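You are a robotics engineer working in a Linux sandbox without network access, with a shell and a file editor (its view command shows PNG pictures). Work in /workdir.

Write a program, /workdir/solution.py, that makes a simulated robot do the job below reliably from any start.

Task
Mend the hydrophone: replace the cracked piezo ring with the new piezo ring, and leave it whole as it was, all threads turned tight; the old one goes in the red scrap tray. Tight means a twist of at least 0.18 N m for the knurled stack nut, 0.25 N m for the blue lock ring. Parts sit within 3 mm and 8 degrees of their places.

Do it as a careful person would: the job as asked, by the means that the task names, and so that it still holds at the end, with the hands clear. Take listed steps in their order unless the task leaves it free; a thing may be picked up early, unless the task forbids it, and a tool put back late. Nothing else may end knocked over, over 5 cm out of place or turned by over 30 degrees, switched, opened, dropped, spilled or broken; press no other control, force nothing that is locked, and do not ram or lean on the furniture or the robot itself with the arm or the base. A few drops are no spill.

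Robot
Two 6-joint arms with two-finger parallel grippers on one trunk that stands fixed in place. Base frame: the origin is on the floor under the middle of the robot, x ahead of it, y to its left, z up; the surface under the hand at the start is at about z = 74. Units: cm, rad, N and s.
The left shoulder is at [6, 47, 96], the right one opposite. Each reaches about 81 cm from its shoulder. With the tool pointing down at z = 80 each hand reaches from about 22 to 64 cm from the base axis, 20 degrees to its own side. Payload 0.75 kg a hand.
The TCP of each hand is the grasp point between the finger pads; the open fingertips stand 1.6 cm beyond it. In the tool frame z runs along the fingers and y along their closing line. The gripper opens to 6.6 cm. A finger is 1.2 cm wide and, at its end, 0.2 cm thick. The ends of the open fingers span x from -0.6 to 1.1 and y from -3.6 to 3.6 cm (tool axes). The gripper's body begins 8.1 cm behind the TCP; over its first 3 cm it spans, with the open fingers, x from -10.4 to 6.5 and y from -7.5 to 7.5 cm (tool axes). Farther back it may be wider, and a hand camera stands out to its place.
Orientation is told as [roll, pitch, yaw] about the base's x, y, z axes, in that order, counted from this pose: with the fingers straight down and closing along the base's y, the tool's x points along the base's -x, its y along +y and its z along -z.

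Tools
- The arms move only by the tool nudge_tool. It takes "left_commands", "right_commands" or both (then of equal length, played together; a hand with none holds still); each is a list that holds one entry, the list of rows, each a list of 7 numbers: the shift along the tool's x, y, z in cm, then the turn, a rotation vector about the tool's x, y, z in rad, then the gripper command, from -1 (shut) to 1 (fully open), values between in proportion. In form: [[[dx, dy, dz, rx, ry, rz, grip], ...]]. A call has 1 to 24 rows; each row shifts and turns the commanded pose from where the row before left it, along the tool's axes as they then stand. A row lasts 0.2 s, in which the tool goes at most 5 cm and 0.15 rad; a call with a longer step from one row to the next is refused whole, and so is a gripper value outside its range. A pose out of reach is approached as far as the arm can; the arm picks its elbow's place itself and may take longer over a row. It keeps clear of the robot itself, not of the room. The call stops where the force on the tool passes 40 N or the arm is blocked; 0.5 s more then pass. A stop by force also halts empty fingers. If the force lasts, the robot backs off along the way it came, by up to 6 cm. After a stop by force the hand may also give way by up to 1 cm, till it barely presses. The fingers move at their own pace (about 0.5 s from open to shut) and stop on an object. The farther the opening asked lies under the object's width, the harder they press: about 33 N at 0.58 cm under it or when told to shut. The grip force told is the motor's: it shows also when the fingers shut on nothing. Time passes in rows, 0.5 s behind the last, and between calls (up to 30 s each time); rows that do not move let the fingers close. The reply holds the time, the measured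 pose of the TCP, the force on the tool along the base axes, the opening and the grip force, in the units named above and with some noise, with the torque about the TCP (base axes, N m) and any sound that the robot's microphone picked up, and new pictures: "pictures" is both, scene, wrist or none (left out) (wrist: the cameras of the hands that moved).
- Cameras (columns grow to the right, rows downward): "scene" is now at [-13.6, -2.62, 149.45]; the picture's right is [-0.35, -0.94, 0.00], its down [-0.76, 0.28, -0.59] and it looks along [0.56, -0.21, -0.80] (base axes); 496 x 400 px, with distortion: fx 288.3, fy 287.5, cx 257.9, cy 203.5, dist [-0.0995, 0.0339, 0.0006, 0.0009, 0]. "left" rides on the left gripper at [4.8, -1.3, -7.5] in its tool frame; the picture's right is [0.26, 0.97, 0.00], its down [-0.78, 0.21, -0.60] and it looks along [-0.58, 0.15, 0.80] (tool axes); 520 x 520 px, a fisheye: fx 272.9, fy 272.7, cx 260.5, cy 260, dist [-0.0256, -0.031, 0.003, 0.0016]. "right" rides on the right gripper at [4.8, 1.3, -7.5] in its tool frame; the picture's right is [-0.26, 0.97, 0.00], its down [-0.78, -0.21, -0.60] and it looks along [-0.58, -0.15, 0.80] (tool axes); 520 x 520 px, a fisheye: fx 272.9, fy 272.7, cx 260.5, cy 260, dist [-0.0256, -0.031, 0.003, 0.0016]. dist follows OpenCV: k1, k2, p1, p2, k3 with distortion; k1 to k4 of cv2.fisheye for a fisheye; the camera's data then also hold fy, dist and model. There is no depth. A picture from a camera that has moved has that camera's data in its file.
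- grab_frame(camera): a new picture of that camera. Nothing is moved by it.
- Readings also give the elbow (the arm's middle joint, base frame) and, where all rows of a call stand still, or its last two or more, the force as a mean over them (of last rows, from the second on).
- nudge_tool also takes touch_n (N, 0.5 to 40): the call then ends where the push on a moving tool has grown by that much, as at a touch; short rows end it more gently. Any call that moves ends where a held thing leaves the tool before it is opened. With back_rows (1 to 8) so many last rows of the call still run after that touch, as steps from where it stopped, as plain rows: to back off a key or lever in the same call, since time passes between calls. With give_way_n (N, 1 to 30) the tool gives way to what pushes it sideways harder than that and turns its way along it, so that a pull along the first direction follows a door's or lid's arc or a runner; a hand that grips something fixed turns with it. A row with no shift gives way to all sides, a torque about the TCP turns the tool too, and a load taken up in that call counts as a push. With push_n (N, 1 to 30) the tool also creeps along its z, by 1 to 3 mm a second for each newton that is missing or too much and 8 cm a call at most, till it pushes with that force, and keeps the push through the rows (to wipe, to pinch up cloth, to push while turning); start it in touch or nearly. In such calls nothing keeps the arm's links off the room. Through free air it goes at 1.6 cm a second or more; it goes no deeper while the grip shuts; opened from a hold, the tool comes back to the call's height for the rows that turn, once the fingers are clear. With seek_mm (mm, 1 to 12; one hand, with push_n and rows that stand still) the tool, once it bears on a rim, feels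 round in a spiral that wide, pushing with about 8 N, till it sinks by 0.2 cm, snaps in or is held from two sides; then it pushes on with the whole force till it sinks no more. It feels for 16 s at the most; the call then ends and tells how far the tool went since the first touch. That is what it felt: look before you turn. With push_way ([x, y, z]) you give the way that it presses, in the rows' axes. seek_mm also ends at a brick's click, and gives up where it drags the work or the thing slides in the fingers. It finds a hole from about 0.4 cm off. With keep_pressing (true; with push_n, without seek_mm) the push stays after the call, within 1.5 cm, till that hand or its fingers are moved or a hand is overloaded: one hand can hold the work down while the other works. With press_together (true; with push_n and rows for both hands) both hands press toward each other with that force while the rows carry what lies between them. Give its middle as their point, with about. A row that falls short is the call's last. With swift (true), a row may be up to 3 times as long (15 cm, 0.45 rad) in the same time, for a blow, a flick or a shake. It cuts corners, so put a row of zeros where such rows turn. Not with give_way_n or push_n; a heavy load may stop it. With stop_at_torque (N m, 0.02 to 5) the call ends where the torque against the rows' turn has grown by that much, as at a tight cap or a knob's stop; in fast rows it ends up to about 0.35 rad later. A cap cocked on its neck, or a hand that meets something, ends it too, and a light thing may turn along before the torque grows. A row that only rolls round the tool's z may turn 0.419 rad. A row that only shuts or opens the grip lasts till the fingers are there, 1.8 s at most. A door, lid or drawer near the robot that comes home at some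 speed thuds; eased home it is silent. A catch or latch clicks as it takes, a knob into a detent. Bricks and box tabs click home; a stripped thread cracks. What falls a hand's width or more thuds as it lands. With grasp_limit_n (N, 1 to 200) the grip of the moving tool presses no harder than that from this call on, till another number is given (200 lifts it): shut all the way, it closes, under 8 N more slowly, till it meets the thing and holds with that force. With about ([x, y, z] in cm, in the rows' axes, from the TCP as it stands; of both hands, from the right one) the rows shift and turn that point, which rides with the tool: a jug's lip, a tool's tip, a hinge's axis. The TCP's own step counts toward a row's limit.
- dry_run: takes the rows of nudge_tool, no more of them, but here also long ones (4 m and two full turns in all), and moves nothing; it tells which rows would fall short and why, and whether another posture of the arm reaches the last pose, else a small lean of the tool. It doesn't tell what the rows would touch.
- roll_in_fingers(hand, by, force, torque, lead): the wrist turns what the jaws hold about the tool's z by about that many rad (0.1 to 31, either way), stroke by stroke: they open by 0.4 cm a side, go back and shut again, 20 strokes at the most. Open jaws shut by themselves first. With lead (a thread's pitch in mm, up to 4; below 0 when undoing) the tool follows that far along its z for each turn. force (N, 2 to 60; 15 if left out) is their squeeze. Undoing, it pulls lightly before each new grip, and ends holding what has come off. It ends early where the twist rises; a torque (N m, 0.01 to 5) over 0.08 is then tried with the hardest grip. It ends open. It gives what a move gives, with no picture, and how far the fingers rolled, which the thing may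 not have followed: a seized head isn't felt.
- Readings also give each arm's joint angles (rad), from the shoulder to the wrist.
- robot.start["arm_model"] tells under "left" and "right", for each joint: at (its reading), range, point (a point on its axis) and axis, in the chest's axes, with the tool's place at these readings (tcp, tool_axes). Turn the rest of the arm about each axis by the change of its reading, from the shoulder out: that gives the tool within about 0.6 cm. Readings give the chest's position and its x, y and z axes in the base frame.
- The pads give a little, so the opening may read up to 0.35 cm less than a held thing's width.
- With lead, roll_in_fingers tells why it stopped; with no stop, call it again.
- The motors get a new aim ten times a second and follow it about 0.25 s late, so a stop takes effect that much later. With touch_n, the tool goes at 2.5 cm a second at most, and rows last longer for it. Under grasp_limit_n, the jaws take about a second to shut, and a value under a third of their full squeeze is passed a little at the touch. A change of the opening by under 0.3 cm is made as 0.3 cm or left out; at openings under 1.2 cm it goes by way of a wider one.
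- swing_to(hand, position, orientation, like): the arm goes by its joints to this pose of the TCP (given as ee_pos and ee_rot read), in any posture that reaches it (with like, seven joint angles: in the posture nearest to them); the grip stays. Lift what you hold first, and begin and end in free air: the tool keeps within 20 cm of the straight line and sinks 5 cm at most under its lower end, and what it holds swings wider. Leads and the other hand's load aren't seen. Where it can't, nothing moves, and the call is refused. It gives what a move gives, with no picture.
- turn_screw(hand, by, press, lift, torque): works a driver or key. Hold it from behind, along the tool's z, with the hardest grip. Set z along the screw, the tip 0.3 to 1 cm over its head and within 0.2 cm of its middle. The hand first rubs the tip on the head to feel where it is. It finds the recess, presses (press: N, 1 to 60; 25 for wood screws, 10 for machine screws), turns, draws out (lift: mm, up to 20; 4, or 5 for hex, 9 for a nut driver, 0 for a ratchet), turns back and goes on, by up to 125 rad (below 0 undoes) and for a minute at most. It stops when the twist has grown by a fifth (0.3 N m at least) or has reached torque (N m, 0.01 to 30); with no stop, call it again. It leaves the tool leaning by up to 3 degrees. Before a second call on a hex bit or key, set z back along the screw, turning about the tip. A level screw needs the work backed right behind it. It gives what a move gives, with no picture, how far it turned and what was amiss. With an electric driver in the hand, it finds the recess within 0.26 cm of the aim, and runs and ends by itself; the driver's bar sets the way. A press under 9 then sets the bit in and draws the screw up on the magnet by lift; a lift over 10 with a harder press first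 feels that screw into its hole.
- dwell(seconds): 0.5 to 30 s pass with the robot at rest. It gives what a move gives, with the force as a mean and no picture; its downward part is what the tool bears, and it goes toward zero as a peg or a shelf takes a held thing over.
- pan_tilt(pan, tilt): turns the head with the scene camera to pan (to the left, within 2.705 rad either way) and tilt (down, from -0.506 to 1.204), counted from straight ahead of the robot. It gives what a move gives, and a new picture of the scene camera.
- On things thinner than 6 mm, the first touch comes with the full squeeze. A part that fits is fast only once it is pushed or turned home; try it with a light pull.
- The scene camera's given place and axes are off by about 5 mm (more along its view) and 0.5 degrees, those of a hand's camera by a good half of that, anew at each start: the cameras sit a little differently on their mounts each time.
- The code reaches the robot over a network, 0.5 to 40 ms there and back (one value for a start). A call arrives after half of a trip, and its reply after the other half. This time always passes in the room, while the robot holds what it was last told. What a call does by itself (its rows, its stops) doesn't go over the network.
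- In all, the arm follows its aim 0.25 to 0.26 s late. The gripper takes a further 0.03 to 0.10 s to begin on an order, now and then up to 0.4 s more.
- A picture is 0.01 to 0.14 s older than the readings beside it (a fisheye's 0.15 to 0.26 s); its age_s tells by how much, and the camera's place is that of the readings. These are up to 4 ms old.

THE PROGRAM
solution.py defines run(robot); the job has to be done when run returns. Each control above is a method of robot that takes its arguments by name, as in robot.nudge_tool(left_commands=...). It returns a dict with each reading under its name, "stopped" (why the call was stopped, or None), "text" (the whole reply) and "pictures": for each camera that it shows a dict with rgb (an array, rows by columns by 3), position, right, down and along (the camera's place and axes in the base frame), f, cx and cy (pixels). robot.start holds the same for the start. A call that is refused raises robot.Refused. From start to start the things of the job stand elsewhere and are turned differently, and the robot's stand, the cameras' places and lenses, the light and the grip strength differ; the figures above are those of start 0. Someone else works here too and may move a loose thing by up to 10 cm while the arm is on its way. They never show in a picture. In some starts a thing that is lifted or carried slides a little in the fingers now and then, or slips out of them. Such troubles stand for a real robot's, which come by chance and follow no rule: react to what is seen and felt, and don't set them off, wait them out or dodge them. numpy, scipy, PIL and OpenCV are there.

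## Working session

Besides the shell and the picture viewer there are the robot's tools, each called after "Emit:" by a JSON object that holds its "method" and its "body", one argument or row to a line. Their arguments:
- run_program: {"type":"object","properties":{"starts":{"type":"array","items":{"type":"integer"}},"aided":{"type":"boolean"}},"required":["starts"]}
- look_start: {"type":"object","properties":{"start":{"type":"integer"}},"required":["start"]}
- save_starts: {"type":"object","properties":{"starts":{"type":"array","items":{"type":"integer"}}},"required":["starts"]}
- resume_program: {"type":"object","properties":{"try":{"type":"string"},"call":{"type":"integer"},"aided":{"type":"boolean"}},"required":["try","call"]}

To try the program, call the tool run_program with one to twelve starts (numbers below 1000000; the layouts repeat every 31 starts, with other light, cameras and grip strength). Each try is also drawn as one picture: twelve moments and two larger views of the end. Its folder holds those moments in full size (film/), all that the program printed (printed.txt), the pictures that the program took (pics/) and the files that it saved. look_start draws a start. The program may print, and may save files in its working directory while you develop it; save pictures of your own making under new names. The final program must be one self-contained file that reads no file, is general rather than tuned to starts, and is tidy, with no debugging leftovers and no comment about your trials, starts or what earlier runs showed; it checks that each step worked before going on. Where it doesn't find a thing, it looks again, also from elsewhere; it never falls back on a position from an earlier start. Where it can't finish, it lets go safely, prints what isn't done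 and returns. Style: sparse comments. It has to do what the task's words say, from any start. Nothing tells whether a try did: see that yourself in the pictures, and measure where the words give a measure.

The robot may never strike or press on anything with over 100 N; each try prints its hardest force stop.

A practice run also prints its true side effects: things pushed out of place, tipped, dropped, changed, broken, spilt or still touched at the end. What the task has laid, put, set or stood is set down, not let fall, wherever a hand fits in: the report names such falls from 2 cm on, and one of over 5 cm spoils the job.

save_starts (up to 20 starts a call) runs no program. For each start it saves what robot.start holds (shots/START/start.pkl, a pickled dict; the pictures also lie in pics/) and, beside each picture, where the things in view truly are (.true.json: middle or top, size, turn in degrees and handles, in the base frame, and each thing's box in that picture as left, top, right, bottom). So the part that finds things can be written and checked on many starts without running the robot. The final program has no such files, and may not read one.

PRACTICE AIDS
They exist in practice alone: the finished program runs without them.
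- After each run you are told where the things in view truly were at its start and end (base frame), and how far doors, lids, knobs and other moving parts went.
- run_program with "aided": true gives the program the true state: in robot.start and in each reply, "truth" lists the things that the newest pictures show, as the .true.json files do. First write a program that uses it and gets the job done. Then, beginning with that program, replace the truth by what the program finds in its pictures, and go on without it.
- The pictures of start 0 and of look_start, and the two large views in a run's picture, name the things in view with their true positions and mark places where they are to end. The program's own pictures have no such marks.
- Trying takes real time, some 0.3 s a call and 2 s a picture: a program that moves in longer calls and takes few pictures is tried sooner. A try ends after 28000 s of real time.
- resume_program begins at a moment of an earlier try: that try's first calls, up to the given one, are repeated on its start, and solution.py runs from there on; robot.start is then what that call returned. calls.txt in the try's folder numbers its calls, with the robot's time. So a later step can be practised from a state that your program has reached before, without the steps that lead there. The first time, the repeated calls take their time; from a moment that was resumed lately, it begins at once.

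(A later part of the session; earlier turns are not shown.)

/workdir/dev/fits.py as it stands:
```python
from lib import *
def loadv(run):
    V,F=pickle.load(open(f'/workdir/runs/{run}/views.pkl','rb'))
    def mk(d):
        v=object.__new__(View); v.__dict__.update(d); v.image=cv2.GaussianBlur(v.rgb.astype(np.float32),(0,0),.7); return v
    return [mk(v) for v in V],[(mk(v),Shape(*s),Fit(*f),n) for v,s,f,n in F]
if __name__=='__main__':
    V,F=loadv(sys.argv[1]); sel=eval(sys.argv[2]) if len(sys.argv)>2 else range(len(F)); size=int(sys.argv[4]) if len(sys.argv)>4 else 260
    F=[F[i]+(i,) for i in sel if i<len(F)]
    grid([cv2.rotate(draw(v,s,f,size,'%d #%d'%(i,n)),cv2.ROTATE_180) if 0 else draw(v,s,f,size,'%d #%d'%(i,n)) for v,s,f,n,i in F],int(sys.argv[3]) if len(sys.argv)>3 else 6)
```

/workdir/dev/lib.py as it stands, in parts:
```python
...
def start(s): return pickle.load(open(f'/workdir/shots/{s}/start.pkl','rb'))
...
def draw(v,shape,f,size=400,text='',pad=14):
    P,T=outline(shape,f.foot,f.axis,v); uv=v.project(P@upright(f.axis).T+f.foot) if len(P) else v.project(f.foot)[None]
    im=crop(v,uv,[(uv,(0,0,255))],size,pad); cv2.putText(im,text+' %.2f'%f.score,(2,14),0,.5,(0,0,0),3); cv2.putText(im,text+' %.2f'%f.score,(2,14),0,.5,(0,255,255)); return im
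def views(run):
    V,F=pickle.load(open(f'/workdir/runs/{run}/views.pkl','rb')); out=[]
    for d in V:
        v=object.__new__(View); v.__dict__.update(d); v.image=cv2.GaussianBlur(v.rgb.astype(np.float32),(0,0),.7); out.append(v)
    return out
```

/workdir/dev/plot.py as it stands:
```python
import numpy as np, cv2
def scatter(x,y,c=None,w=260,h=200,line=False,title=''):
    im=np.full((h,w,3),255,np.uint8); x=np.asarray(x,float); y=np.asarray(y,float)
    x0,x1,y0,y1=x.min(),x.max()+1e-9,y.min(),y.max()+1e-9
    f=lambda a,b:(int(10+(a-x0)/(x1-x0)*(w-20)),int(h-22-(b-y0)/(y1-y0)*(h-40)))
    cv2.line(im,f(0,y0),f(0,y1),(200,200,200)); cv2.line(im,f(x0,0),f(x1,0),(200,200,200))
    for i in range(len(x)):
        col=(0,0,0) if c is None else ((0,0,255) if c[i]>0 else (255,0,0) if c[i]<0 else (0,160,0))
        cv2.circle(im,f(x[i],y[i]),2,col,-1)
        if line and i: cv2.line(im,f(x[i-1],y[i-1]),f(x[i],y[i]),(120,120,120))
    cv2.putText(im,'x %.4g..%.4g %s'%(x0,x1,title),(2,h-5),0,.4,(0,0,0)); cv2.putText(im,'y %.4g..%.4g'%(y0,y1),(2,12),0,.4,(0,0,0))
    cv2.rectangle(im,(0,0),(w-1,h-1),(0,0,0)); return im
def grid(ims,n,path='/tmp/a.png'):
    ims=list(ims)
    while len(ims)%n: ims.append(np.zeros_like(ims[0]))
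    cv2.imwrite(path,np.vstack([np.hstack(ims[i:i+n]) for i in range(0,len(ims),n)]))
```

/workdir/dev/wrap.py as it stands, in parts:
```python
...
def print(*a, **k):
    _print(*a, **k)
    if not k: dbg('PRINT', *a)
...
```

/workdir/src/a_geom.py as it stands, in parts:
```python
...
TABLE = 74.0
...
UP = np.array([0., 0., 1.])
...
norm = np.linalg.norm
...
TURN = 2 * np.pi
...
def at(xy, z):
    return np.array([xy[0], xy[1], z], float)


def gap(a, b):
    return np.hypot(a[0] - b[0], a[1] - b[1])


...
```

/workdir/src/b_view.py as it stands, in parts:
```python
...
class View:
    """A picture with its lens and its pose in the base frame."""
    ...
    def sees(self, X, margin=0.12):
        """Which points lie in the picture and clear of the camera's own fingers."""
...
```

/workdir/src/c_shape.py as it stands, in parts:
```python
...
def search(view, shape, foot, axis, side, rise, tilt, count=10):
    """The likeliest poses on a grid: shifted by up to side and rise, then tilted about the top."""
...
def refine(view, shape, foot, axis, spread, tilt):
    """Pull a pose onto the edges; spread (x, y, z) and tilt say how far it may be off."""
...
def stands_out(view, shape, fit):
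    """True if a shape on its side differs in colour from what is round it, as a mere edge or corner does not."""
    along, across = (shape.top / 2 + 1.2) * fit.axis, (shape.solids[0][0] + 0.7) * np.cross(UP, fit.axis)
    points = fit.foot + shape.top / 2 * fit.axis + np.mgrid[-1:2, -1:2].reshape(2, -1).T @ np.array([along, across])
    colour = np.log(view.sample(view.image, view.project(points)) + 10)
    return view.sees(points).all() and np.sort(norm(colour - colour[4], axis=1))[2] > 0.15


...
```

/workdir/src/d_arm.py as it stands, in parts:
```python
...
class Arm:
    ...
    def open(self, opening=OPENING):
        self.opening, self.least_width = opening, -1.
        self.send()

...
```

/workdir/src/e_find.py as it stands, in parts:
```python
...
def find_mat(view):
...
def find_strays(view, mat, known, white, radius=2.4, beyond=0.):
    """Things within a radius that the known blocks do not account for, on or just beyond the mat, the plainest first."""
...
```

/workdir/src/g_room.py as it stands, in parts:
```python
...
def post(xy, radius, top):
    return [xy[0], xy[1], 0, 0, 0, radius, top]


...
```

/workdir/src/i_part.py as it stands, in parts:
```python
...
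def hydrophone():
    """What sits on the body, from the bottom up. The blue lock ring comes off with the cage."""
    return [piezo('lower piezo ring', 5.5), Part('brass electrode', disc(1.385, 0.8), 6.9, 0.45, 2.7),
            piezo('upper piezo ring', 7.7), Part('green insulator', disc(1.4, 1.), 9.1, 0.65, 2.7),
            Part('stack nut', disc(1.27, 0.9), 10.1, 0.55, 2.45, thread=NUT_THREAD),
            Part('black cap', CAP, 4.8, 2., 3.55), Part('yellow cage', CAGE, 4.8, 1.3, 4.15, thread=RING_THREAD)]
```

```bash
cd /workdir; grep "PRINT\|^==\|SIDE" runs/041_start36/dbg.txt | cut -c1-190; cat dev/g6.py
```

```text
== setup done #101 t=190 real 322 calls 280 body [40.3, -5.0, 79.5] y-3 t0
== off6 done #136 t=273 real 589 calls 546 body [40.4, -4.9, 79.5] y-2 t0
== off5 done #148 t=293 real 632 calls 588 body [40.4, -4.9, 79.5] y-2 t0
== name done #153 t=300 real 650 calls 607 body [40.4, -4.9, 79.5] y-2 t0
== off4 done #189 t=384 real 927 calls 882 body [40.4, -5.0, 79.5] y-2 t0
PRINT RIM stack nut [ 43.88 -25.93  74.  ]
     fit #215 h0.9 [ 42.94 -38.44  75.27] tilt SIDE -108 s 0.60
PRINT seek stack nut [ 42.94 -38.44  75.27] [-0.3  -0.95  0.  ] 0.6 [([43.9, -26.2, 75.2], 90, 89.0)]
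     fit #217 h0.9 [ 43.8  -39.17  75.34] tilt SIDE -178 s 0.55
PRINT lay_flat True [ 43.35 -39.18  75.27]
PRINT seek stack nut [ 35.93 -37.62  74.  ] [0. 0. 1.] 1.0 [([43.9, -26.2, 75.2], 90, 89.0)]
PRINT REGAINED [ 35.93 -37.62  74.  ] [([43.9, -26.2, 75.2], 90, 89.0)]
== off4x done #227 t=458 real 1010 calls 953 body [40.4, -5.0, 79.5] y-2 t0
== off3 done #248 t=496 real 1081 calls 1022 body [40.2, -5.0, 79.5] y2 t0
PRINT RIM green insulator [ 41.25 -17.09  74.  ]
     fit #274 h1.0 [ 40.9  -17.19  75.23] tilt SIDE 10 s 0.71
PRINT seek green insulator [ 40.9  -17.19  75.23] [0.99 0.17 0.  ] 0.71 [([41.3, -17.4, 75.3], 90, 100.0)]
     fit #276 h1.0 [ 40.95 -17.18  75.11] tilt SIDE 11 s 0.74
PRINT lay_flat True [ 41.44 -17.09  75.4 ]
     fit #284 h1.0 [ 49.04 -36.59  75.37] tilt SIDE -85 s 0.52
PRINT seek green insulator [ 49.04 -36.59  75.37] [ 0.08 -1.    0.  ] 0.52 [([39.2, -17.7, 75.3], 90, 101.0)]
PRINT lay_flat True [ 49.08 -37.09  75.4 ]
PRINT seek green insulator [ 50.93 -37.35  74.  ] [0. 0. 1.] 1.0 [([39.2, -17.7, 75.3], 90, 101.0)]
PRINT REGAINED [ 50.93 -37.35  74.  ] [([39.2, -17.7, 75.3], 90, 101.0)]
== off3x done #296 t=591 real 1201 calls 1124 body [40.2, -5.0, 79.5] y2 t0
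== off2 done #317 t=630 real 1270 calls 1191 body [40.2, -5.0, 79.5] y4 t0
PRINT RIM upper piezo ring [ 39.37 -21.39  74.  ]
PRINT seek upper piezo ring [ 40.15 -16.98  74.  ] [0. 0. 1.] 1.0 [([41.0, -23.4, 74.7], 0, 73.0), ([36.1, -46.0, 74.4], 0, -90.0)]
PRINT REGAINED [ 40.15 -16.98  74.  ] [([41.0, -23.4, 74.7], 0, 73.0), ([36.1, -46.0, 74.4], 0, -90.0)]
== off2x done #341 t=674 real 1323 calls 1238 body [40.2, -5.0, 79.5] y4 t0
== off1 done #362 t=712 real 1386 calls 1299 body [40.2, -5.1, 79.5] y7 t0
PRINT RIM brass electrode [ 34.29 -14.45  74.  ]
PRINT on_top brass electrode False
PRINT seek brass electrode [ 50.41 -37.21  74.  ] [0. 0. 1.] 1.0 [([34.1, -14.7, 75.3], 90, -11.0)]
PRINT REGAINED [ 50.41 -37.21  74.  ] [([34.1, -14.7, 75.3], 90, -11.0)]
== off1x done #401 t=780 real 1463 calls 1366 body [40.2, -5.1, 79.5] y7 t0
== off0 done #433 t=837 real 1535 calls 1434 body [40.5, -5.1, 79.5] y-4 t0
== on0 done #451 t=868 real 1587 calls 1483 body [40.5, -5.1, 79.5] y-4 t0
PRINT Trying again: the brass electrode could not be moved.
PRINT Trying again: the brass electrode could not be moved.
PRINT Trying again: the brass electrode could not be moved.
PRINT Trying again: the brass electrode could not be moved.
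PRINT Trying again: the brass electrode could not be picked up.
PRINT .fetch(part)
== on0 done #800 t=1415 real 2283 calls 2134 body [40.3, -5.3, 79.5] y3 t0
KEY = {'new piezo ring': 'piezo ring', 'lower piezo ring': 'piezo', 'upper piezo ring': 'piezo', 'brass electrode': 'electr', 'green insulator': 'insul', 'stack nut': 'stack nut', 'black cap': 'phone cap', 'yellow cage': 'cage'}
def tru(j, *k): return tr(j.link.reply, *k)
def near(j, part, a):
    return tr({'truth': [t for t in j.link.reply.get('truth', []) if gap(t.get('centre', (0, 0)), a.p) < 3 and KEY[part.name] in t['name'] and abs(t['centre'][2] - a.p[2] + part.grip[2] - part.height / 2) < 1 + part.skirt * 5]})
def body(j): return tru(j, 'hydrophone b')[5:]
hook(Assembly, 'line_up', lambda r, j, part, *a: dbg('   lined up', part.name, r[0], 'hang', part.hang, 'tilt', np.degrees(rotvec(r[1] @ j.worker.R.T)).round(1), near(j, part, j.worker)))
hook(Assembly, 'find_cracked', lambda r, j: dbg('   cracked', r.name, tru(j, 'cracked')))
def _shift(r, a, p, *k, **o):
    j = JOB[0]; h = j.held; dbg('     shift #%d' % a.link.robot.n, 'to', p, 'off', a.p - p, 'F', a.reading('wrist_force'), h and near(j, h[1], a), body(j)[-7:])
hook(Arm, 'shift', _shift)
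hook(Assembly, 'wiggle', lambda r, j, p, *k: dbg('     WIGGLE #%d' % j.link.robot.n, 'off', j.worker.p - p, 'F', j.worker.reading('wrist_force'), near(j, j.held[1], j.worker), body(j)[-7:]))
hook(Assembly, 'comes_up', lambda r, j, pull: dbg('     comes_up', pull, r))
hook(Assembly, 'lower', lambda r, j, part, *k: dbg('   lowered', part.name, 'to %.2f' % r))
hook(Arm, 'settle', lambda r, a, p, *k, **o: dbg('     settle #%d' % a.link.robot.n, r, a.p - p, 'bias', a.bias))
hook(Turning, 'turn', lambda r, j, part, way, **o: dbg('     turn #%d' % j.link.robot.n, 'u %.2f' % part.undone, 'yaw %.2f' % j.yaw, r, j.worker.p, 'Tz', j.worker.twist, 'Fz', j.worker.push, j.worker.width, tru(j, 'stack nut' if part.thread is NUT_THREAD else 'lock'), body(j)))
hook(Turning, 'twist', lambda r, j, part: dbg('   TWIST', part.name, r, 'u %.2f' % part.undone, 'idle %.2f' % np.median(j.idle_twists)))
def _lay(r, j, spot, R): dbg('   laid', j.lying[-1].name, j.lying[-1].foot)
hook(Handling, 'lay', _lay)
def name(j):
    j.cracked = j.attempt(j.find_cracked); j.new.seat = j.cracked.seat
def off(i): return lambda j: (j.cracked is None or i >= j.parts.index(j.cracked)) and j.attempt(j.take_off, j.parts[i])
def on(i): return lambda j: i >= j.parts.index(j.cracked) and j.attempt(j.put_on, j.new if j.parts[i] is j.cracked else j.parts[i])
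TABLE_ = [('setup', lambda j: j.attempt(j.set_up)), ('off6', off(6)), ('off5', off(5)), ('name', name)]
TABLE_ += [('off%d' % i, off(i)) for i in range(4, -1, -1)] + [('on%d' % i, on(i)) for i in range(7)]
TABLE_ += [('unhold', lambda j: j.attempt(j.unhold)), ('scrap', lambda j: j.attempt(j.scrap, j.cracked)), ('back', lambda j: j.attempt(j.put_back)), ('home', Job.withdraw)]
RNG = np.random.default_rng(3)
def state(j, part): return [(t['centre'], t['tilt'], t['yaw']) for n, t in j.link.robot.truth.items() if KEY[part.name] in n and t['centre'][2] < 78.5]
def knock(j):
    cap, arm = j.parts[-2], j.worker
    for k in range(3):
        j.unhold()
        for _ in range(60):
            way = heading(RNG.uniform(0, 7)); start = cap.foot + 6 * UP - 3 * way
            R = best_pose(arm, start, 0., j.blocks(but=cap), 0.)[1]
            if R is not None and clearance(np.linspace(cap.foot, cap.foot + 8 * way, 5), 2.5, j.blocks(but=cap) + [tray_block(j.tray)]) > 0 and over_mat(j.mat, cap.foot + 9 * way, 4) and arm.reaches(start + 5.5 * way, R): break
        else: return
        arm.opening = 0.; j.go(arm, start + 3 * UP, R); arm.settle(start, R, .4); arm.shift(start + 5.5 * way, R, .3); j.rise(arm)
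        dbg('PRINT KNOCKED', cap.foot, round(np.degrees(bearing(way)))); j.lose(cap, cap.foot); j.attempt(j.recover, Dropped()); dbg('PRINT REGAINED', cap.foot, state(j, cap))
def rim(i):
    def f(j):
        part, arm = j.parts[i], j.worker
        j.unhold(); R = best_pose(arm, part.foot + part.grip, rad(50), j.blocks(but=part), part.opening)[1]; spot = j.free_spot(part, 3)
        T = best_pose(arm, spot + UP, rad(-40), j.blocks(but=part), part.opening)[1]
        if R is None or T is None or not j.pick(arm, part, R): dbg('PRINT no rim test'); return
        part.hang = part.hang + part.height / 2 * arm.R[2] - part.radius * T[2]; j.lay(spot, T); j.rise(arm)
        dbg('PRINT RIM', part.name, part.foot); j.lose(part, part.foot + RNG.normal(0, 2, 3) * [1, 1, 0]); j.attempt(j.recover, Dropped()); dbg('PRINT REGAINED', part.foot, state(j, part))
    return f
FALL = set()
def _fall(r, j, part):
    if part.name in FALL:
        FALL.remove(part.name); arm = j.worker; dbg('PRINT FALL BACK', part.name); arm.opening = part.opening; arm.send(); arm.shift(arm.p + 8 * UP); arm.opening = 0.; arm.send()
hook(Assembly, 'lift_clear', _fall)
hook(Assembly, 'on_top', lambda r, j, part: dbg('PRINT on_top', part.name, r))
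hook(Bench, 'seek', lambda r, j, part: dbg('PRINT seek', part.name, r.foot, r.axis, round(r.score, 2), state(j, part)))
hook(Handling, 'tipping', lambda r, j, part, axis: dbg('PRINT tipping', r[0] and (r[0].side, r[1], r[2][:, 2], r[3][:, 2])))
hook(Handling, 'lay_flat', lambda r, j, part, axis: dbg('PRINT lay_flat', r, part.foot))
def is_start(robot, *ids):
    def same(i):
        S = pickle.load(open('/workdir/shots/%d/start.pkl' % i, 'rb'))
        return norm(np.array(S['left_ee_pos']) - robot.start['left_ee_pos']) < .02 and np.abs(S['pictures']['scene']['rgb'].mean() - robot.start['pictures']['scene']['rgb'].mean()) < .5
    return any(map(same, ids))
def after(table, name, extra):
    i = [n for n, _ in table].index(name) + 1
    return table[:i] + [(name + 'x', extra)] + table[i:]
def run(robot):
    T = TABLE_
    if is_start(robot, 35, 37): T = after(T, 'off5', knock)
    if is_start(robot, 36, 38):
        for i in (4, 3, 2, 1): T = after(T, 'off%d' % i, rim(i))
    if is_start(robot, 34): FALL.update(['stack nut', 'green insulator', 'brass electrode', 'lower piezo ring'])
    if is_start(robot, 41): FALL.update(['yellow cage', 'black cap', 'upper piezo ring'])
    dbg(time.ctime()); steps(robot, T); dbg(time.ctime())
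```

```bash
cd /workdir; cat > /tmp/a.py <<'E'
exec(open('/workdir/dev/lib.py').read())
V=views('041_start36'); H=hydrophone(); ims=[]
mat=find_mat(View(start(36)['pictures']['scene'])); print(mat)
for part,pos,lo,hi in ((H[4],(43.9,-26.2),205,226),(H[3],(39.2,-17.7),279,292),(H[1],(34.1,-14.7),376,400)):
    for v in V:
        if lo<v.n<hi:
            p=at(pos,74)+[0.6,0,0]
            if not v.sees((p+UP)[None])[0]: continue
            S=find_strays(v,mat,[post((0,0),1,80)],False,2.4,8.)
            k=[i for i,s in enumerate(S) if gap(s,p)<2.5]
            middle, fits = at(p, TABLE + part.radius), []
            for axis in map(heading, np.arange(24) * TURN / 24):
                poses = search(v, part.shape, middle - part.height / 2 * axis, axis, 1.5, 0., 0., 2)
                fits += [refine(v, part.shape, *pose, [0.5, 0.5, 0.2], 0.15) for pose in poses]
            f=max(fits,key=lambda f:f.score)
            print(part.name,v.n,'dist %.0f'%norm(v.p-p),'stray rank',k,len(S),f.foot,'%.2f'%f.score,stands_out(v,part.shape,f))
            ims.append(draw(v,part.shape,f,220,str(v.n)))
grid(ims[:24],6)
E
python /tmp/a.py
```

```text
Mat(front=np.float64(29.0), right=np.float64(-30.25), left=np.float64(24.25))
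stack nut 213 dist 26 stray rank [10] 20 [ 44.38  -26.036  75.259] 0.81 True
stack nut 215 dist 27 stray rank [1] 14 [ 43.542 -26.055  75.254] 0.82 True
stack nut 223 dist 29 stray rank [2] 19 [ 43.533 -26.079  75.235] 0.81 True
stack nut 225 dist 26 stray rank [1] 15 [ 43.517 -26.052  75.26 ] 0.84 True
green insulator 282 dist 26 stray rank [7] 38 [ 38.721 -17.512  75.304] 0.71 True
green insulator 284 dist 30 stray rank [0] 14 [ 38.503 -16.612  75.427] 0.82 False
brass electrode 388 dist 23 stray rank [4] 36 [ 34.187 -14.065  75.245] 0.72 True
brass electrode 397 dist 26 stray rank [13] 39 [ 34.181 -14.021  75.283] 0.68 True
brass electrode 399 dist 31 stray rank [0] 18 [ 34.178 -14.08   75.262] 0.83 True
```

View /tmp/a.png

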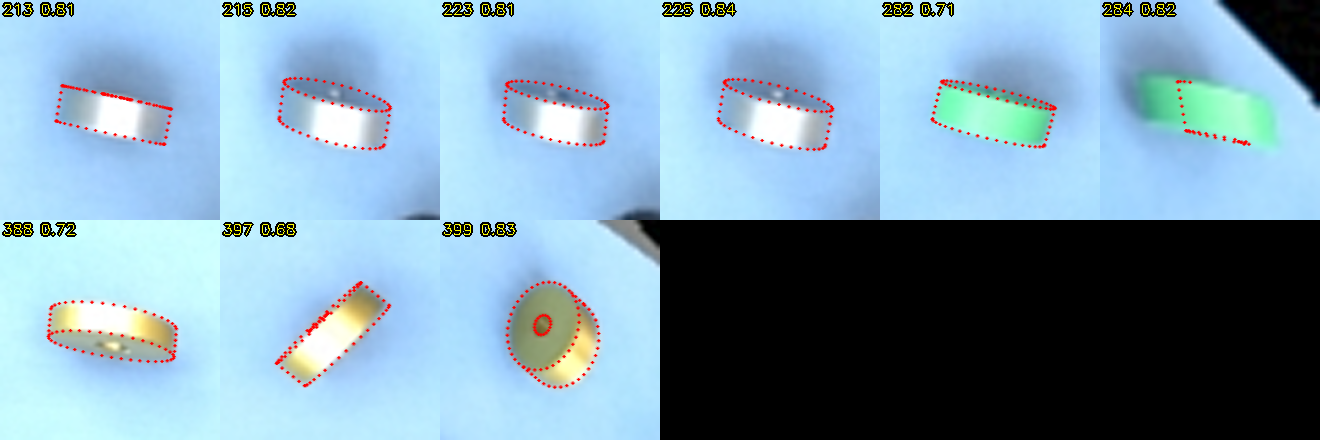

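```bash
cd /workdir; grep -B3 "PRINT seek" runs/041_start36/dbg.txt | grep "fit #" | grep -v "s 0.00" | cut -c1-120; echo; for r in 041_start1 041_start34 041_start41 040_start1 040_start5 040_start8 040_start14 040_start16; do echo $r; grep -A60 "lost its load" runs/$r/dbg.txt | grep -B1 -m6 "strays" | head -0; done; cat dev/t6.py | head -40; cat dev/mock.py
```

```text
     fit #213 h0.9 [ 69.34 -31.84  74.93] tilt [0.  0.3] s 0.39
     fit #215 h0.9 [ 42.96 -37.79  76.67] tilt [-0.   0.3] s 0.52
     fit #215 h0.9 [ 42.94 -38.44  75.27] tilt SIDE -108 s 0.60
     fit #225 h0.9 [ 43.46 -35.18  77.07] tilt [-0. -0.] s 0.53
     fit #227 h0.9 [ 35.93 -37.62  76.88] tilt [-0.1  0. ] s 0.56
     fit #272 h1.0 [ 49.79 -36.22  74.37] tilt [ 0.  -0.1] s 0.41
     fit #274 h1.0 [ 41.44 -17.1   74.42] tilt [-0.  -0.1] s 0.40
     fit #274 h1.0 [ 40.9  -17.19  75.23] tilt SIDE 10 s 0.71
     fit #282 h1.0 [ 48.46 -35.71  74.9 ] tilt [0.1 0.2] s 0.46
     fit #284 h1.0 [ 49.92 -37.83  74.05] tilt [ 0.  -0.1] s 0.41
     fit #284 h1.0 [ 49.04 -36.59  75.37] tilt SIDE -85 s 0.52
     fit #294 h1.0 [ 38.28 -17.4   73.98] tilt [0.6 0. ] s 0.50
     fit #296 h1.0 [ 50.74 -37.35  74.91] tilt [0.  0.4] s 0.56
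     fit #339 h1.4 [ 48.08 -36.86  74.83] tilt [0. 0.] s 0.39
     fit #341 h1.4 [ 40.34 -16.9   73.06] tilt [-0.1  0.1] s 0.90
     fit #399 h0.8 [ 43.12 -34.85  71.42] tilt [-0.6  0.2] s 0.42
     fit #401 h0.8 [ 50.41 -37.2   76.64] tilt [ 0.3 -0.3] s 0.58

041_start1
041_start34
041_start41
040_start1
040_start5
040_start8
040_start14
040_start16
from fits import *
STEP=2
H={p.name:p for p in hydrophone()}
KEYS={'stack nut':'stack nut','green insulator':'insul','brass electrode':'electr','upper piezo ring':'piezo ring','black cap':'phone cap','yellow cage':'cage'}
rows=[];neg=[]
for run in sys.argv[1:]:
    L=load(run); sc=[r['pictures']['scene'] for n,k,r in L if n=='pan_tilt'][0]; mat=find_mat(View(sc)); del L
    V=views(run)
    for v in V[::STEP]:
        p,R,w=v.hand
        if w<6 or p[2]<86: continue
        T=list(v.truth.items())
        for name,key in KEYS.items():
            for n,t in T:
                c=np.array(t['centre'])
                if key in n and c[2]<78.2 and (t['tilt']<10 or t['tilt']>170) and gap(c,v.p)<30 and v.sees(c+H[name].radius*np.array([heading(a) for a in range(7)])).all():
                    f=locate(v,H[name].shape,at(c,TABLE)+[.4,-.3,0],1.5,.8)
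                    rows.append((name,norm(c-v.p),f.score if f else 0,(f.foot[2]+H[name].height/2-c[2]) if f else 0))
        if abs(p[2]-91)<1.2 and abs(R[2,2])<2:
            S=[s for s in find_strays(v,mat,[post((0,0),1,75)],False) if gap(s,v.p)<25 and all(gap(s,t['centre'])>(3 if t['centre'][2]<76 else 7) for n,t in T if any(k in n for k in list(KEYS.values())+['hydrophone b']))][:2]
            for s in S:
                for name in ('stack nut','black cap'):
                    f=locate(v,H[name].shape,s,1.5,.8); g=locate_toppled(v,H[name].shape,s,1.5)
                    neg.append((run,v.n,name,s[:2],f.score if f else 0,f.foot[2]-74 if f else 0,g.score if g else 0))
for name in KEYS:
    for a,b in ((0,20),(20,27),(27,45)):
        x=np.array([r[2:] for r in rows if r[0]==name and a<=r[1]<b])
        if len(x): print(name,a,b,len(x),'score',np.percentile(x[:,0],[5,25,50,90]).round(2),'dz',np.percentile(x[:,1],[0,10,50,90,100]).round(1))
print(len(neg))
for r in sorted(neg,key=lambda r:-max(r[4],r[6]))[:14]: print(r[0],r[1],r[2],r[3],'up %.2f dz %.1f side %.2f'%r[4:])
"""Kinematic stand-in for the simulator: checks planning, reach, code paths and hand clearances."""
from lib import *
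import lib, time, traceback
G = lib.__dict__
NAMES = [p.name for p in hydrophone()]
TOPPLE = float(os.environ.get('TOPPLE', 0))
class Refused(Exception): pass
class Thing:
    def __init__(s, part, foot=None): s.name, s.shape, s.h, s.w, s.seat, s.thread, s.r = part.name, part.shape, part.height, part.width, part.seat, part.thread, part.radius; s.foot, s.u, s.fast = foot, 0., True; s.axis = None
class World:
    Refused = Refused
    def __init__(s, S, body, gland, ring, tray, seed, drops=0., moves=0.):
        s.S, s.rng, s.drops, s.moves = S, np.random.default_rng(seed), drops, moves
        s.body, s.gland, s.tray = at(body, TABLE), gland, tray; s.home = s.body.copy()
        s.stack = [Thing(p) for p in hydrophone()]; s.new = Thing(piezo('new piezo ring', None), at(ring, TABLE)); s.lying = [s.new]
        s.cracked = s.stack[2 * (seed % 2)]; s.t = 0.; s.n = 0; s.notes = {}; s.touch = 0
        s.K = {a: Kinematics(S, a) for a in ('left', 'right')}; s.q = {a: joints(s.K[a], S, a) for a in s.K}
        s.cmd = {a: readpose(S, a) for a in s.K}; s.w = {a: 6.6 for a in s.K}; s.held = {a: None for a in s.K}; s.F = {a: 0. for a in s.K}; s.T = dict(s.F)
        s.mat = find_mat(View(S['pictures']['scene'])) or Mat(24, -36, 20); s.start = s.reply(None, {c: S['pictures'][c] for c in S['pictures']}); s.start['arm_model'] = S['arm_model']
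    def note(s, key, v):
        if round(float(v), 2) < s.notes.get(key, (9, 0))[0]: s.notes[key] = (round(float(v), 2), s.n, '>'.join([f.name for f in traceback.extract_stack() if '/src' in f.filename and f.name not in ('run', 'attempt', 'open_up', 'close_up', 'send', 'call', 'follow')][-5:]) if v < -.25 else '')
    def pad(s, a): return s.K[a].forward(s.q[a])
    def reply(s, stopped, pics=None):
        r = {'t': s.t, 'stopped': stopped, 'text': '', 'pictures': pics or {}, 'chest axes': s.S['chest axes'], 'chest position': s.S['chest position']}
        for a, K in s.K.items():
            p, R = s.pad(a); full = np.zeros(7); full[K.used] = s.q[a]
            r.update({a + '_ee_pos': p - R @ PAD, a + '_ee_rot': Rotation.from_matrix(R @ DOWN.T).as_euler('xyz'), a + '_joint angles': full, a + '_grip_width': s.w[a], a + '_wrist_force': [0, 0, s.F[a]], a + '_ft_torque': [0, 0, s.T[a]]})
        return r
    def foot(s, x): return s.body + (x.seat + (x.u * x.thread.pitch if x.thread is NUT_THREAD else 0)) * UP if x in s.stack else x.foot
    def pan_tilt(s, **k): s.t += 2; return s.reply(None, {'scene': s.S['pictures']['scene']})
    def shut(s, a):
        p, R = s.pad(a); top = s.stack[-1] if s.stack else None
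        if gap(p, s.body + 3.5 * heading(s.gland)) < 1.1 and p[2] < 76.5: s.held[a], s.w[a] = 'gland', 1.5; return
        if top and top.shape is CAGE and gap(p, s.body) < 1 and 78 < p[2] < 80.3: s.held[a], s.w[a] = 'ring', 5.6; s.rel = s.body - p; return
        if gap(p, s.body) < 1 and 77 < p[2] < 78.1: s.held[a], s.w[a] = 'body', 5.1; s.rel = s.body - p; return
        for x in s.lying + s.stack[-1:]:
            f = s.foot(x)
            if x.axis is not None:
                if norm(p - f - x.r * UP) < 1.1 and abs(R[:, 1] @ x.axis) < .2:
                    s.held[a], s.w[a], x.hang, x.own, x.fast = x, x.w, (f + x.r * UP - p) @ R, x.axis @ R, False; s.lying.remove(x); return
            elif gap(p, f) < .8 and f[2] - .1 < p[2] < f[2] + x.h:
                s.held[a], s.w[a], x.hang, x.foot = x, x.w, (f - p) @ R, f
                if x in s.lying: s.lying.remove(x)
                elif not x.thread is NUT_THREAD: s.stack.remove(x); x.fast = x.shape is CAP or (x.thread and x.u < x.thread.turns)
                if not x.thread and x.shape is not CAP or f[2] < 75: x.fast = False
                return
        s.w[a] = 0.
    def level(s): return (s.stack[-1].seat + s.stack[-1].h) if s.stack else 5.5
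    def release(s, a, fall=False):
        x, s.held[a] = s.held[a], None
        if not isinstance(x, Thing) or x in s.stack: return
        if x.axis is not None and not fall:
            axis = s.pad(a)[1] @ x.own; s.note('fall', -(x.foot[2] - TABLE - x.r * norm(axis[:2]) - x.h / 2 * abs(axis[2]))); x.foot = at(x.foot, TABLE); s.lying.append(x)
            x.axis = None if axis[2] > .95 or x.h < 2 and abs(axis[2]) > .7 else unit(axis * [1, 1, 0]); s.notes['TIPPED'] = (-1, x.name, s.notes.get('TIPPED', (0, 0, ''))[2] + 'uL'[x.axis is not None])
        elif gap(x.foot, s.body) < .4:
            x.seat = 4.8 if x.h > 2 else s.level(); s.stack.append(x)
            if x.thread and not x.fast: x.u = x.thread.turns
        else:
            if not fall: s.note('fall', -(x.foot[2] - TABLE))
            x.foot = at(x.foot + (s.rng.normal(0, 2.5, 3) if fall else 0), TABLE + .4 * (clearance(at(x.foot, TABLE)[None], 0, [tray_block(s.tray)]) <= 0)); s.lying.append(x)
            s.apart(x)
            if fall and x.shape is not CAGE: x.axis = heading(s.rng.uniform(0, 7)) if s.rng.random() < TOPPLE and x.foot[2] == TABLE else None
    def apart(s, x):
        for _ in range(6):
            for c, r in [(y.foot, y.r) for y in s.lying if y is not x] + [(s.body, 2.6)] + [(s.body + 3.4 * heading(s.gland), .8)] * (x.h > 1.2):
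                if gap(x.foot, c) < r + x.r: x.foot = at(c, x.foot[2]) + (r + x.r + .02) * unit((x.foot - c) * [1, 1, 0])
    def nudge_tool(s, pictures=None, stop_at_torque=None, swift=False, grasp_limit_n=None, **k):
        (key, (rows,)), = k.items(); a = key.split('_')[0]; o = 'left' if a == 'right' else 'right'; stopped = None; s.n += 1; t0 = s.t
        assert 1 <= len(rows) <= 24
        for row in rows:
            assert norm(row[:3]) <= (15 if swift else 5) and norm(row[3:6]) <= (.45 if swift else .15), row
            s.t += .2; want = (row[6] + 1) * 3.3
            if want < .1 and s.held[a] is None and s.w[a] > 0: s.shut(a)
            elif want > s.w[a] or s.held[a] is None: s.release(a); s.w[a] = want
            P, R = s.cmd[a]; P, R = P + R @ row[:3], R @ rotation(row[3:6]); s.cmd[a] = P, R
            p0, R0 = s.pad(a); qc = s.K[a].inverse(P + R @ PAD, R, s.q[a])[0] - SAG; p, R = s.K[a].forward(np.clip(s.q[a], qc - PLAY, qc + PLAY)); x = s.held[a]; dyaw = rotvec(R @ R0.T)[2]; z = p[2]; s.T[a] = -.1 * np.sign(dyaw) if abs(dyaw) > .005 else s.T[a]
            th = s.stack[-1] if x == 'ring' and s.held[o] == 'gland' else x if isinstance(x, Thing) and x.thread is NUT_THREAD else None
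            if th is not None and th not in s.stack and gap(th.foot, s.body) < .4 and th.foot[2] < TABLE + 10.8 and dyaw < -.05: th.seat, th.u = s.level(), th.thread.turns - .001; s.stack.append(th)
            if th in s.stack:
                th.u += dyaw / TURN; p[2] = p0[2]; th.fast = True
                if th.u < 0: s.T[a] = .1 - th.u * TURN * 2; stopped = 'torque' if stop_at_torque and dyaw < 0 else None
                if th.u > th.thread.turns - .02:
                    th.u, th.fast = min(th.u, th.thread.turns), False
                    if th is x and z > p0[2] + .2: s.stack.remove(th); p[2] = z
            elif x in ('ring', 'body'): p[2] = p0[2]; s.body = at(p + s.rel, TABLE); s.gland += dyaw; [s.apart(y) for y in s.lying]; s.note('drag', clearance(np.array([s.body + 3.6 * heading(s.gland), s.body]), np.array([.6, 2.6]), [tray_block(s.tray)] + [post(y.foot, y.r, 75) for y in s.lying]))
            elif x == 'gland': p = p0
            elif x is not None:
                f = p + R @ x.hang; over = gap(f, s.body) < .5
                floor = TABLE + ((4.8 if x.h > 2 else s.level() + .6 * (x.thread is not None)) if over else .4 * (clearance(at(f, TABLE)[None], 0, [tray_block(s.tray)]) <= 0))
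                if x.axis is not None: axis = R @ x.own; floor = TABLE + x.r * norm(axis[:2]) + x.h / 2 * abs(axis[2])
                if x.shape is CAP and over and f[2] < floor - 1.5: x.fast = True
                if x.fast and f[2] > floor + (1.2 if x.shape is CAP else 99): x.fast = False
                p[2] += floor - f[2] if f[2] < floor or x.fast else 0
            s.F[a] = 12 * (p[2] - z)
            q, miss = s.K[a].inverse(p, R, s.q[a]); s.q[a] = q
            if miss > .05 or s.K[a].room(q) < 0: s.note('reach', min(-miss, s.K[a].room(q)))
            c, r = hand_balls(p, R, s.w[a]); s.note('room', clearance(c, r, surroundings(s.mat, 62)))
            c2, r2 = hand_balls(*s.pad(o), s.w[o]); s.note('hands', (norm(c[:, None] - c2, axis=-1) - r[:, None] - r2).min())
            s.note('table', (c[:, 2] - r).min() - TABLE + .3)
            things = [post(y.foot, y.r, TABLE + (y.h if y.axis is None else 2 * y.r)) for y in s.lying if gap(y.foot, p) > 1.2 + 1.5 * (y.axis is not None)] + tray_walls(s.tray)
            top = s.stack[-1] if s.stack else None; whole = [post(s.body, 2.6, 78.8), post(s.body, 2.1 if top and top.h > 2 else 1.4, TABLE + (top.seat + top.h if top and top.h > 2 else 10.9))]
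            if gap(p, s.body) > 1 and not (p[2] < 80 and gap(p, s.body + 3.3 * heading(s.gland)) < 4): things += whole
            s.note('parts', clearance(c, r, things))
            if isinstance(x, Thing):
                x.foot = p + R @ x.hang
                if gap(x.foot, s.body) > 1: s.note('load', clearance((x.foot + (x.r - .6 * (x.shape is CAGE)) * UP)[None], x.r, things + hand_blocks(*s.pad(o), s.w[o])))
                if x not in s.stack and x.foot[2] > 77 and s.rng.random() < s.drops: s.release(a, True); s.w[a] = 0.; stopped = 'left the tool'
            elif x is None and s.rng.random() < s.moves:
                y = min(s.lying, key=lambda y: gap(y.foot, p), default=None)
                for _ in range(20 * (y is not None and 3 < gap(y.foot, p) < 15)):
                    f = y.foot + s.rng.uniform(4, 10) * heading(s.rng.uniform(0, 7))
                    if over_mat(s.mat, f, 2) and clearance(f[None], y.r, [tray_block(s.tray)] + body_blocks(s.body) + [post(z.foot, z.r, 80) for z in s.lying if z is not y]) > 1: y.foot = f; s.moves = 0; break
            for y in s.lying:
                if y.axis is not None and y.h < 2 and s.w[a] < .1 and gap(p, y.foot) < .7 and p[2] < TABLE + 2.5: y.foot = y.foot + 2 * unit((p - p0) * [1, 1, 0]); y.axis = None; s.apart(y); s.notes['FLAT'] = (-1, y.name)
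            if stopped: s.cmd[a] = p - R @ PAD, R; break
        s.t += .5; s.touch += (s.t - t0) * any(s.held.values())
        return s.reply(stopped, {a: s.S['pictures'][a]} if pictures else None)
def install(W):
    def locate(view, shape, foot, side, rise=.4, tilt=0.):
        if shape is WHOLE: c = [W.body] if len(W.stack) == 7 else []
        elif shape.top == 4.8: c = [W.body]
        else: c = [W.foot(x) for x in W.lying + W.stack[-1:] + [h for h in W.held.values() if isinstance(h, Thing)] if x.shape == shape and x.axis is None]
        c = [f for f in c if gap(f, foot) < 1.4 * side and abs(f[2] - foot[2]) < rise + .5 and view.sees(f + shape.top * UP + shape.rims[0][0] * np.array([heading(a) for a in range(12)])).mean() > .35]
        return Fit(c[0].copy(), UP, .8) if c else None
    def locate_toppled(view, shape, place, side):
        return next((Fit(x.foot + x.r * UP - x.h / 2 * x.axis, x.axis, .8) for x in W.lying if x.axis is not None and x.shape == shape and gap(x.foot, place) < 1.4 * side), None)
    G.update(locate=locate, locate_toppled=locate_toppled, fit_mount=lambda a, v: setattr(a, 'mount_score', 1), find_mat=lambda v: W.mat, find_cage=lambda v, m: W.body.copy(), find_gland=lambda v, f: W.gland % TURN,
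             find_tray=lambda v, m: W.tray if v.sees(W.tray.middle[None])[0] else None,
             find_strays=lambda v, m, known, *white: [at(x.foot, TABLE) for x in W.lying if v.sees(x.foot[None] + UP)[0] and clearance(np.linspace(x.foot + .8 * UP, v.p, 120), 0, known) > .5])
    def cracked(j):
        try: ORIG(j)
        except Trouble as t:
            if 'alike' not in str(t): raise
        return j.stack[W.stack.index(W.cracked)]
    Assembly.find_cracked = cracked
ORIG = Assembly.find_cracked
def layout(s):
    d = {t['name']: t for f in sorted(glob.glob(f'/workdir/shots/{s}/pics/*.true.json')) for t in (lambda T: T if isinstance(T, list) else T.get('things', T))(json.load(open(f))) if 'centre' in t}
    if 'red scrap tray' not in d: d['red scrap tray'] = {'centre': {3: (60.1, -5.8), 11: (62.6, 7.5)}[s % 31], 'yaw': {3: 135, 11: -8}[s % 31]}
    return d['yellow guard cage']['centre'], rad(d['hydrophone body']['yaw'] + 90), d['piezo ring']['centre'], Tray(at(d['red scrap tray']['centre'], TABLE), rad(d['red scrap tray']['yaw']))
def near(p): return min(gap(p, (6, 47)), gap(p, (6, -47)))
def shuffled(seed):
    r = np.random.default_rng(seed); S = start(seed % 20); mat = find_mat(View(S['pictures']['scene']))
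    while True:
        f = lambda a, b, m: np.array([r.uniform(a, b), r.uniform(mat.right + m, mat.left - m), TABLE])
        body, ring, tray = f(36, 54, 8), f(31, 63, 2), Tray(f(35, 59, 7), r.uniform(-.5, .5))
        if clearance(body[None], 0, [tray_block(tray)]) > 5 and clearance(ring[None], 0, [tray_block(tray)]) > 4.5 and gap(body, ring) > 9 and abs(body[1]) < 23 and (seed < 200 or near(body) < 60 and near(ring) < 69.5 and near(tray.middle) < 69.5): return S, body, r.uniform(-1.3, 1.5), ring, tray
def one(s, drops=0., moves=0., loud=False):
    S, *L = (start(s), *layout(s)) if s < 100 else shuffled(s)
    W = World(S, *L, s, drops, moves); install(W); out = []; G['print'] = lambda *a: out.append(' '.join(map(str, a))); t0 = time.time()
    try: G['run'](W)
    except Exception: out.append(traceback.format_exc()[-900:])
    ok = len(W.stack) == 7 and W.new in W.stack and W.cracked in W.lying and clearance(at(W.cracked.foot, TABLE)[None], 0, [tray_block(W.tray)]) <= 0 and all(x.u < -.005 for x in W.stack if x.thread)
    print(s, 'OK ' if ok else 'BAD', 't=%.0f n=%d cpu %.0f' % (W.t, W.n, time.time() - t0), 'back %.1f' % gap(W.body, W.home), {k: v for k, v in W.notes.items() if v[0] < {'fall': -.6, 'hands': .5, 'reach': 0}.get(k, .1)}, *[o.replace('Trying again', 'TA') for i, o in enumerate(out) if 'mended' not in o and 'Not done' not in o and o not in out[:i]], flush=True)
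    return W
if __name__ == '__main__':
    for s in eval(sys.argv[1]): one(s, *map(float, sys.argv[2:]))
```

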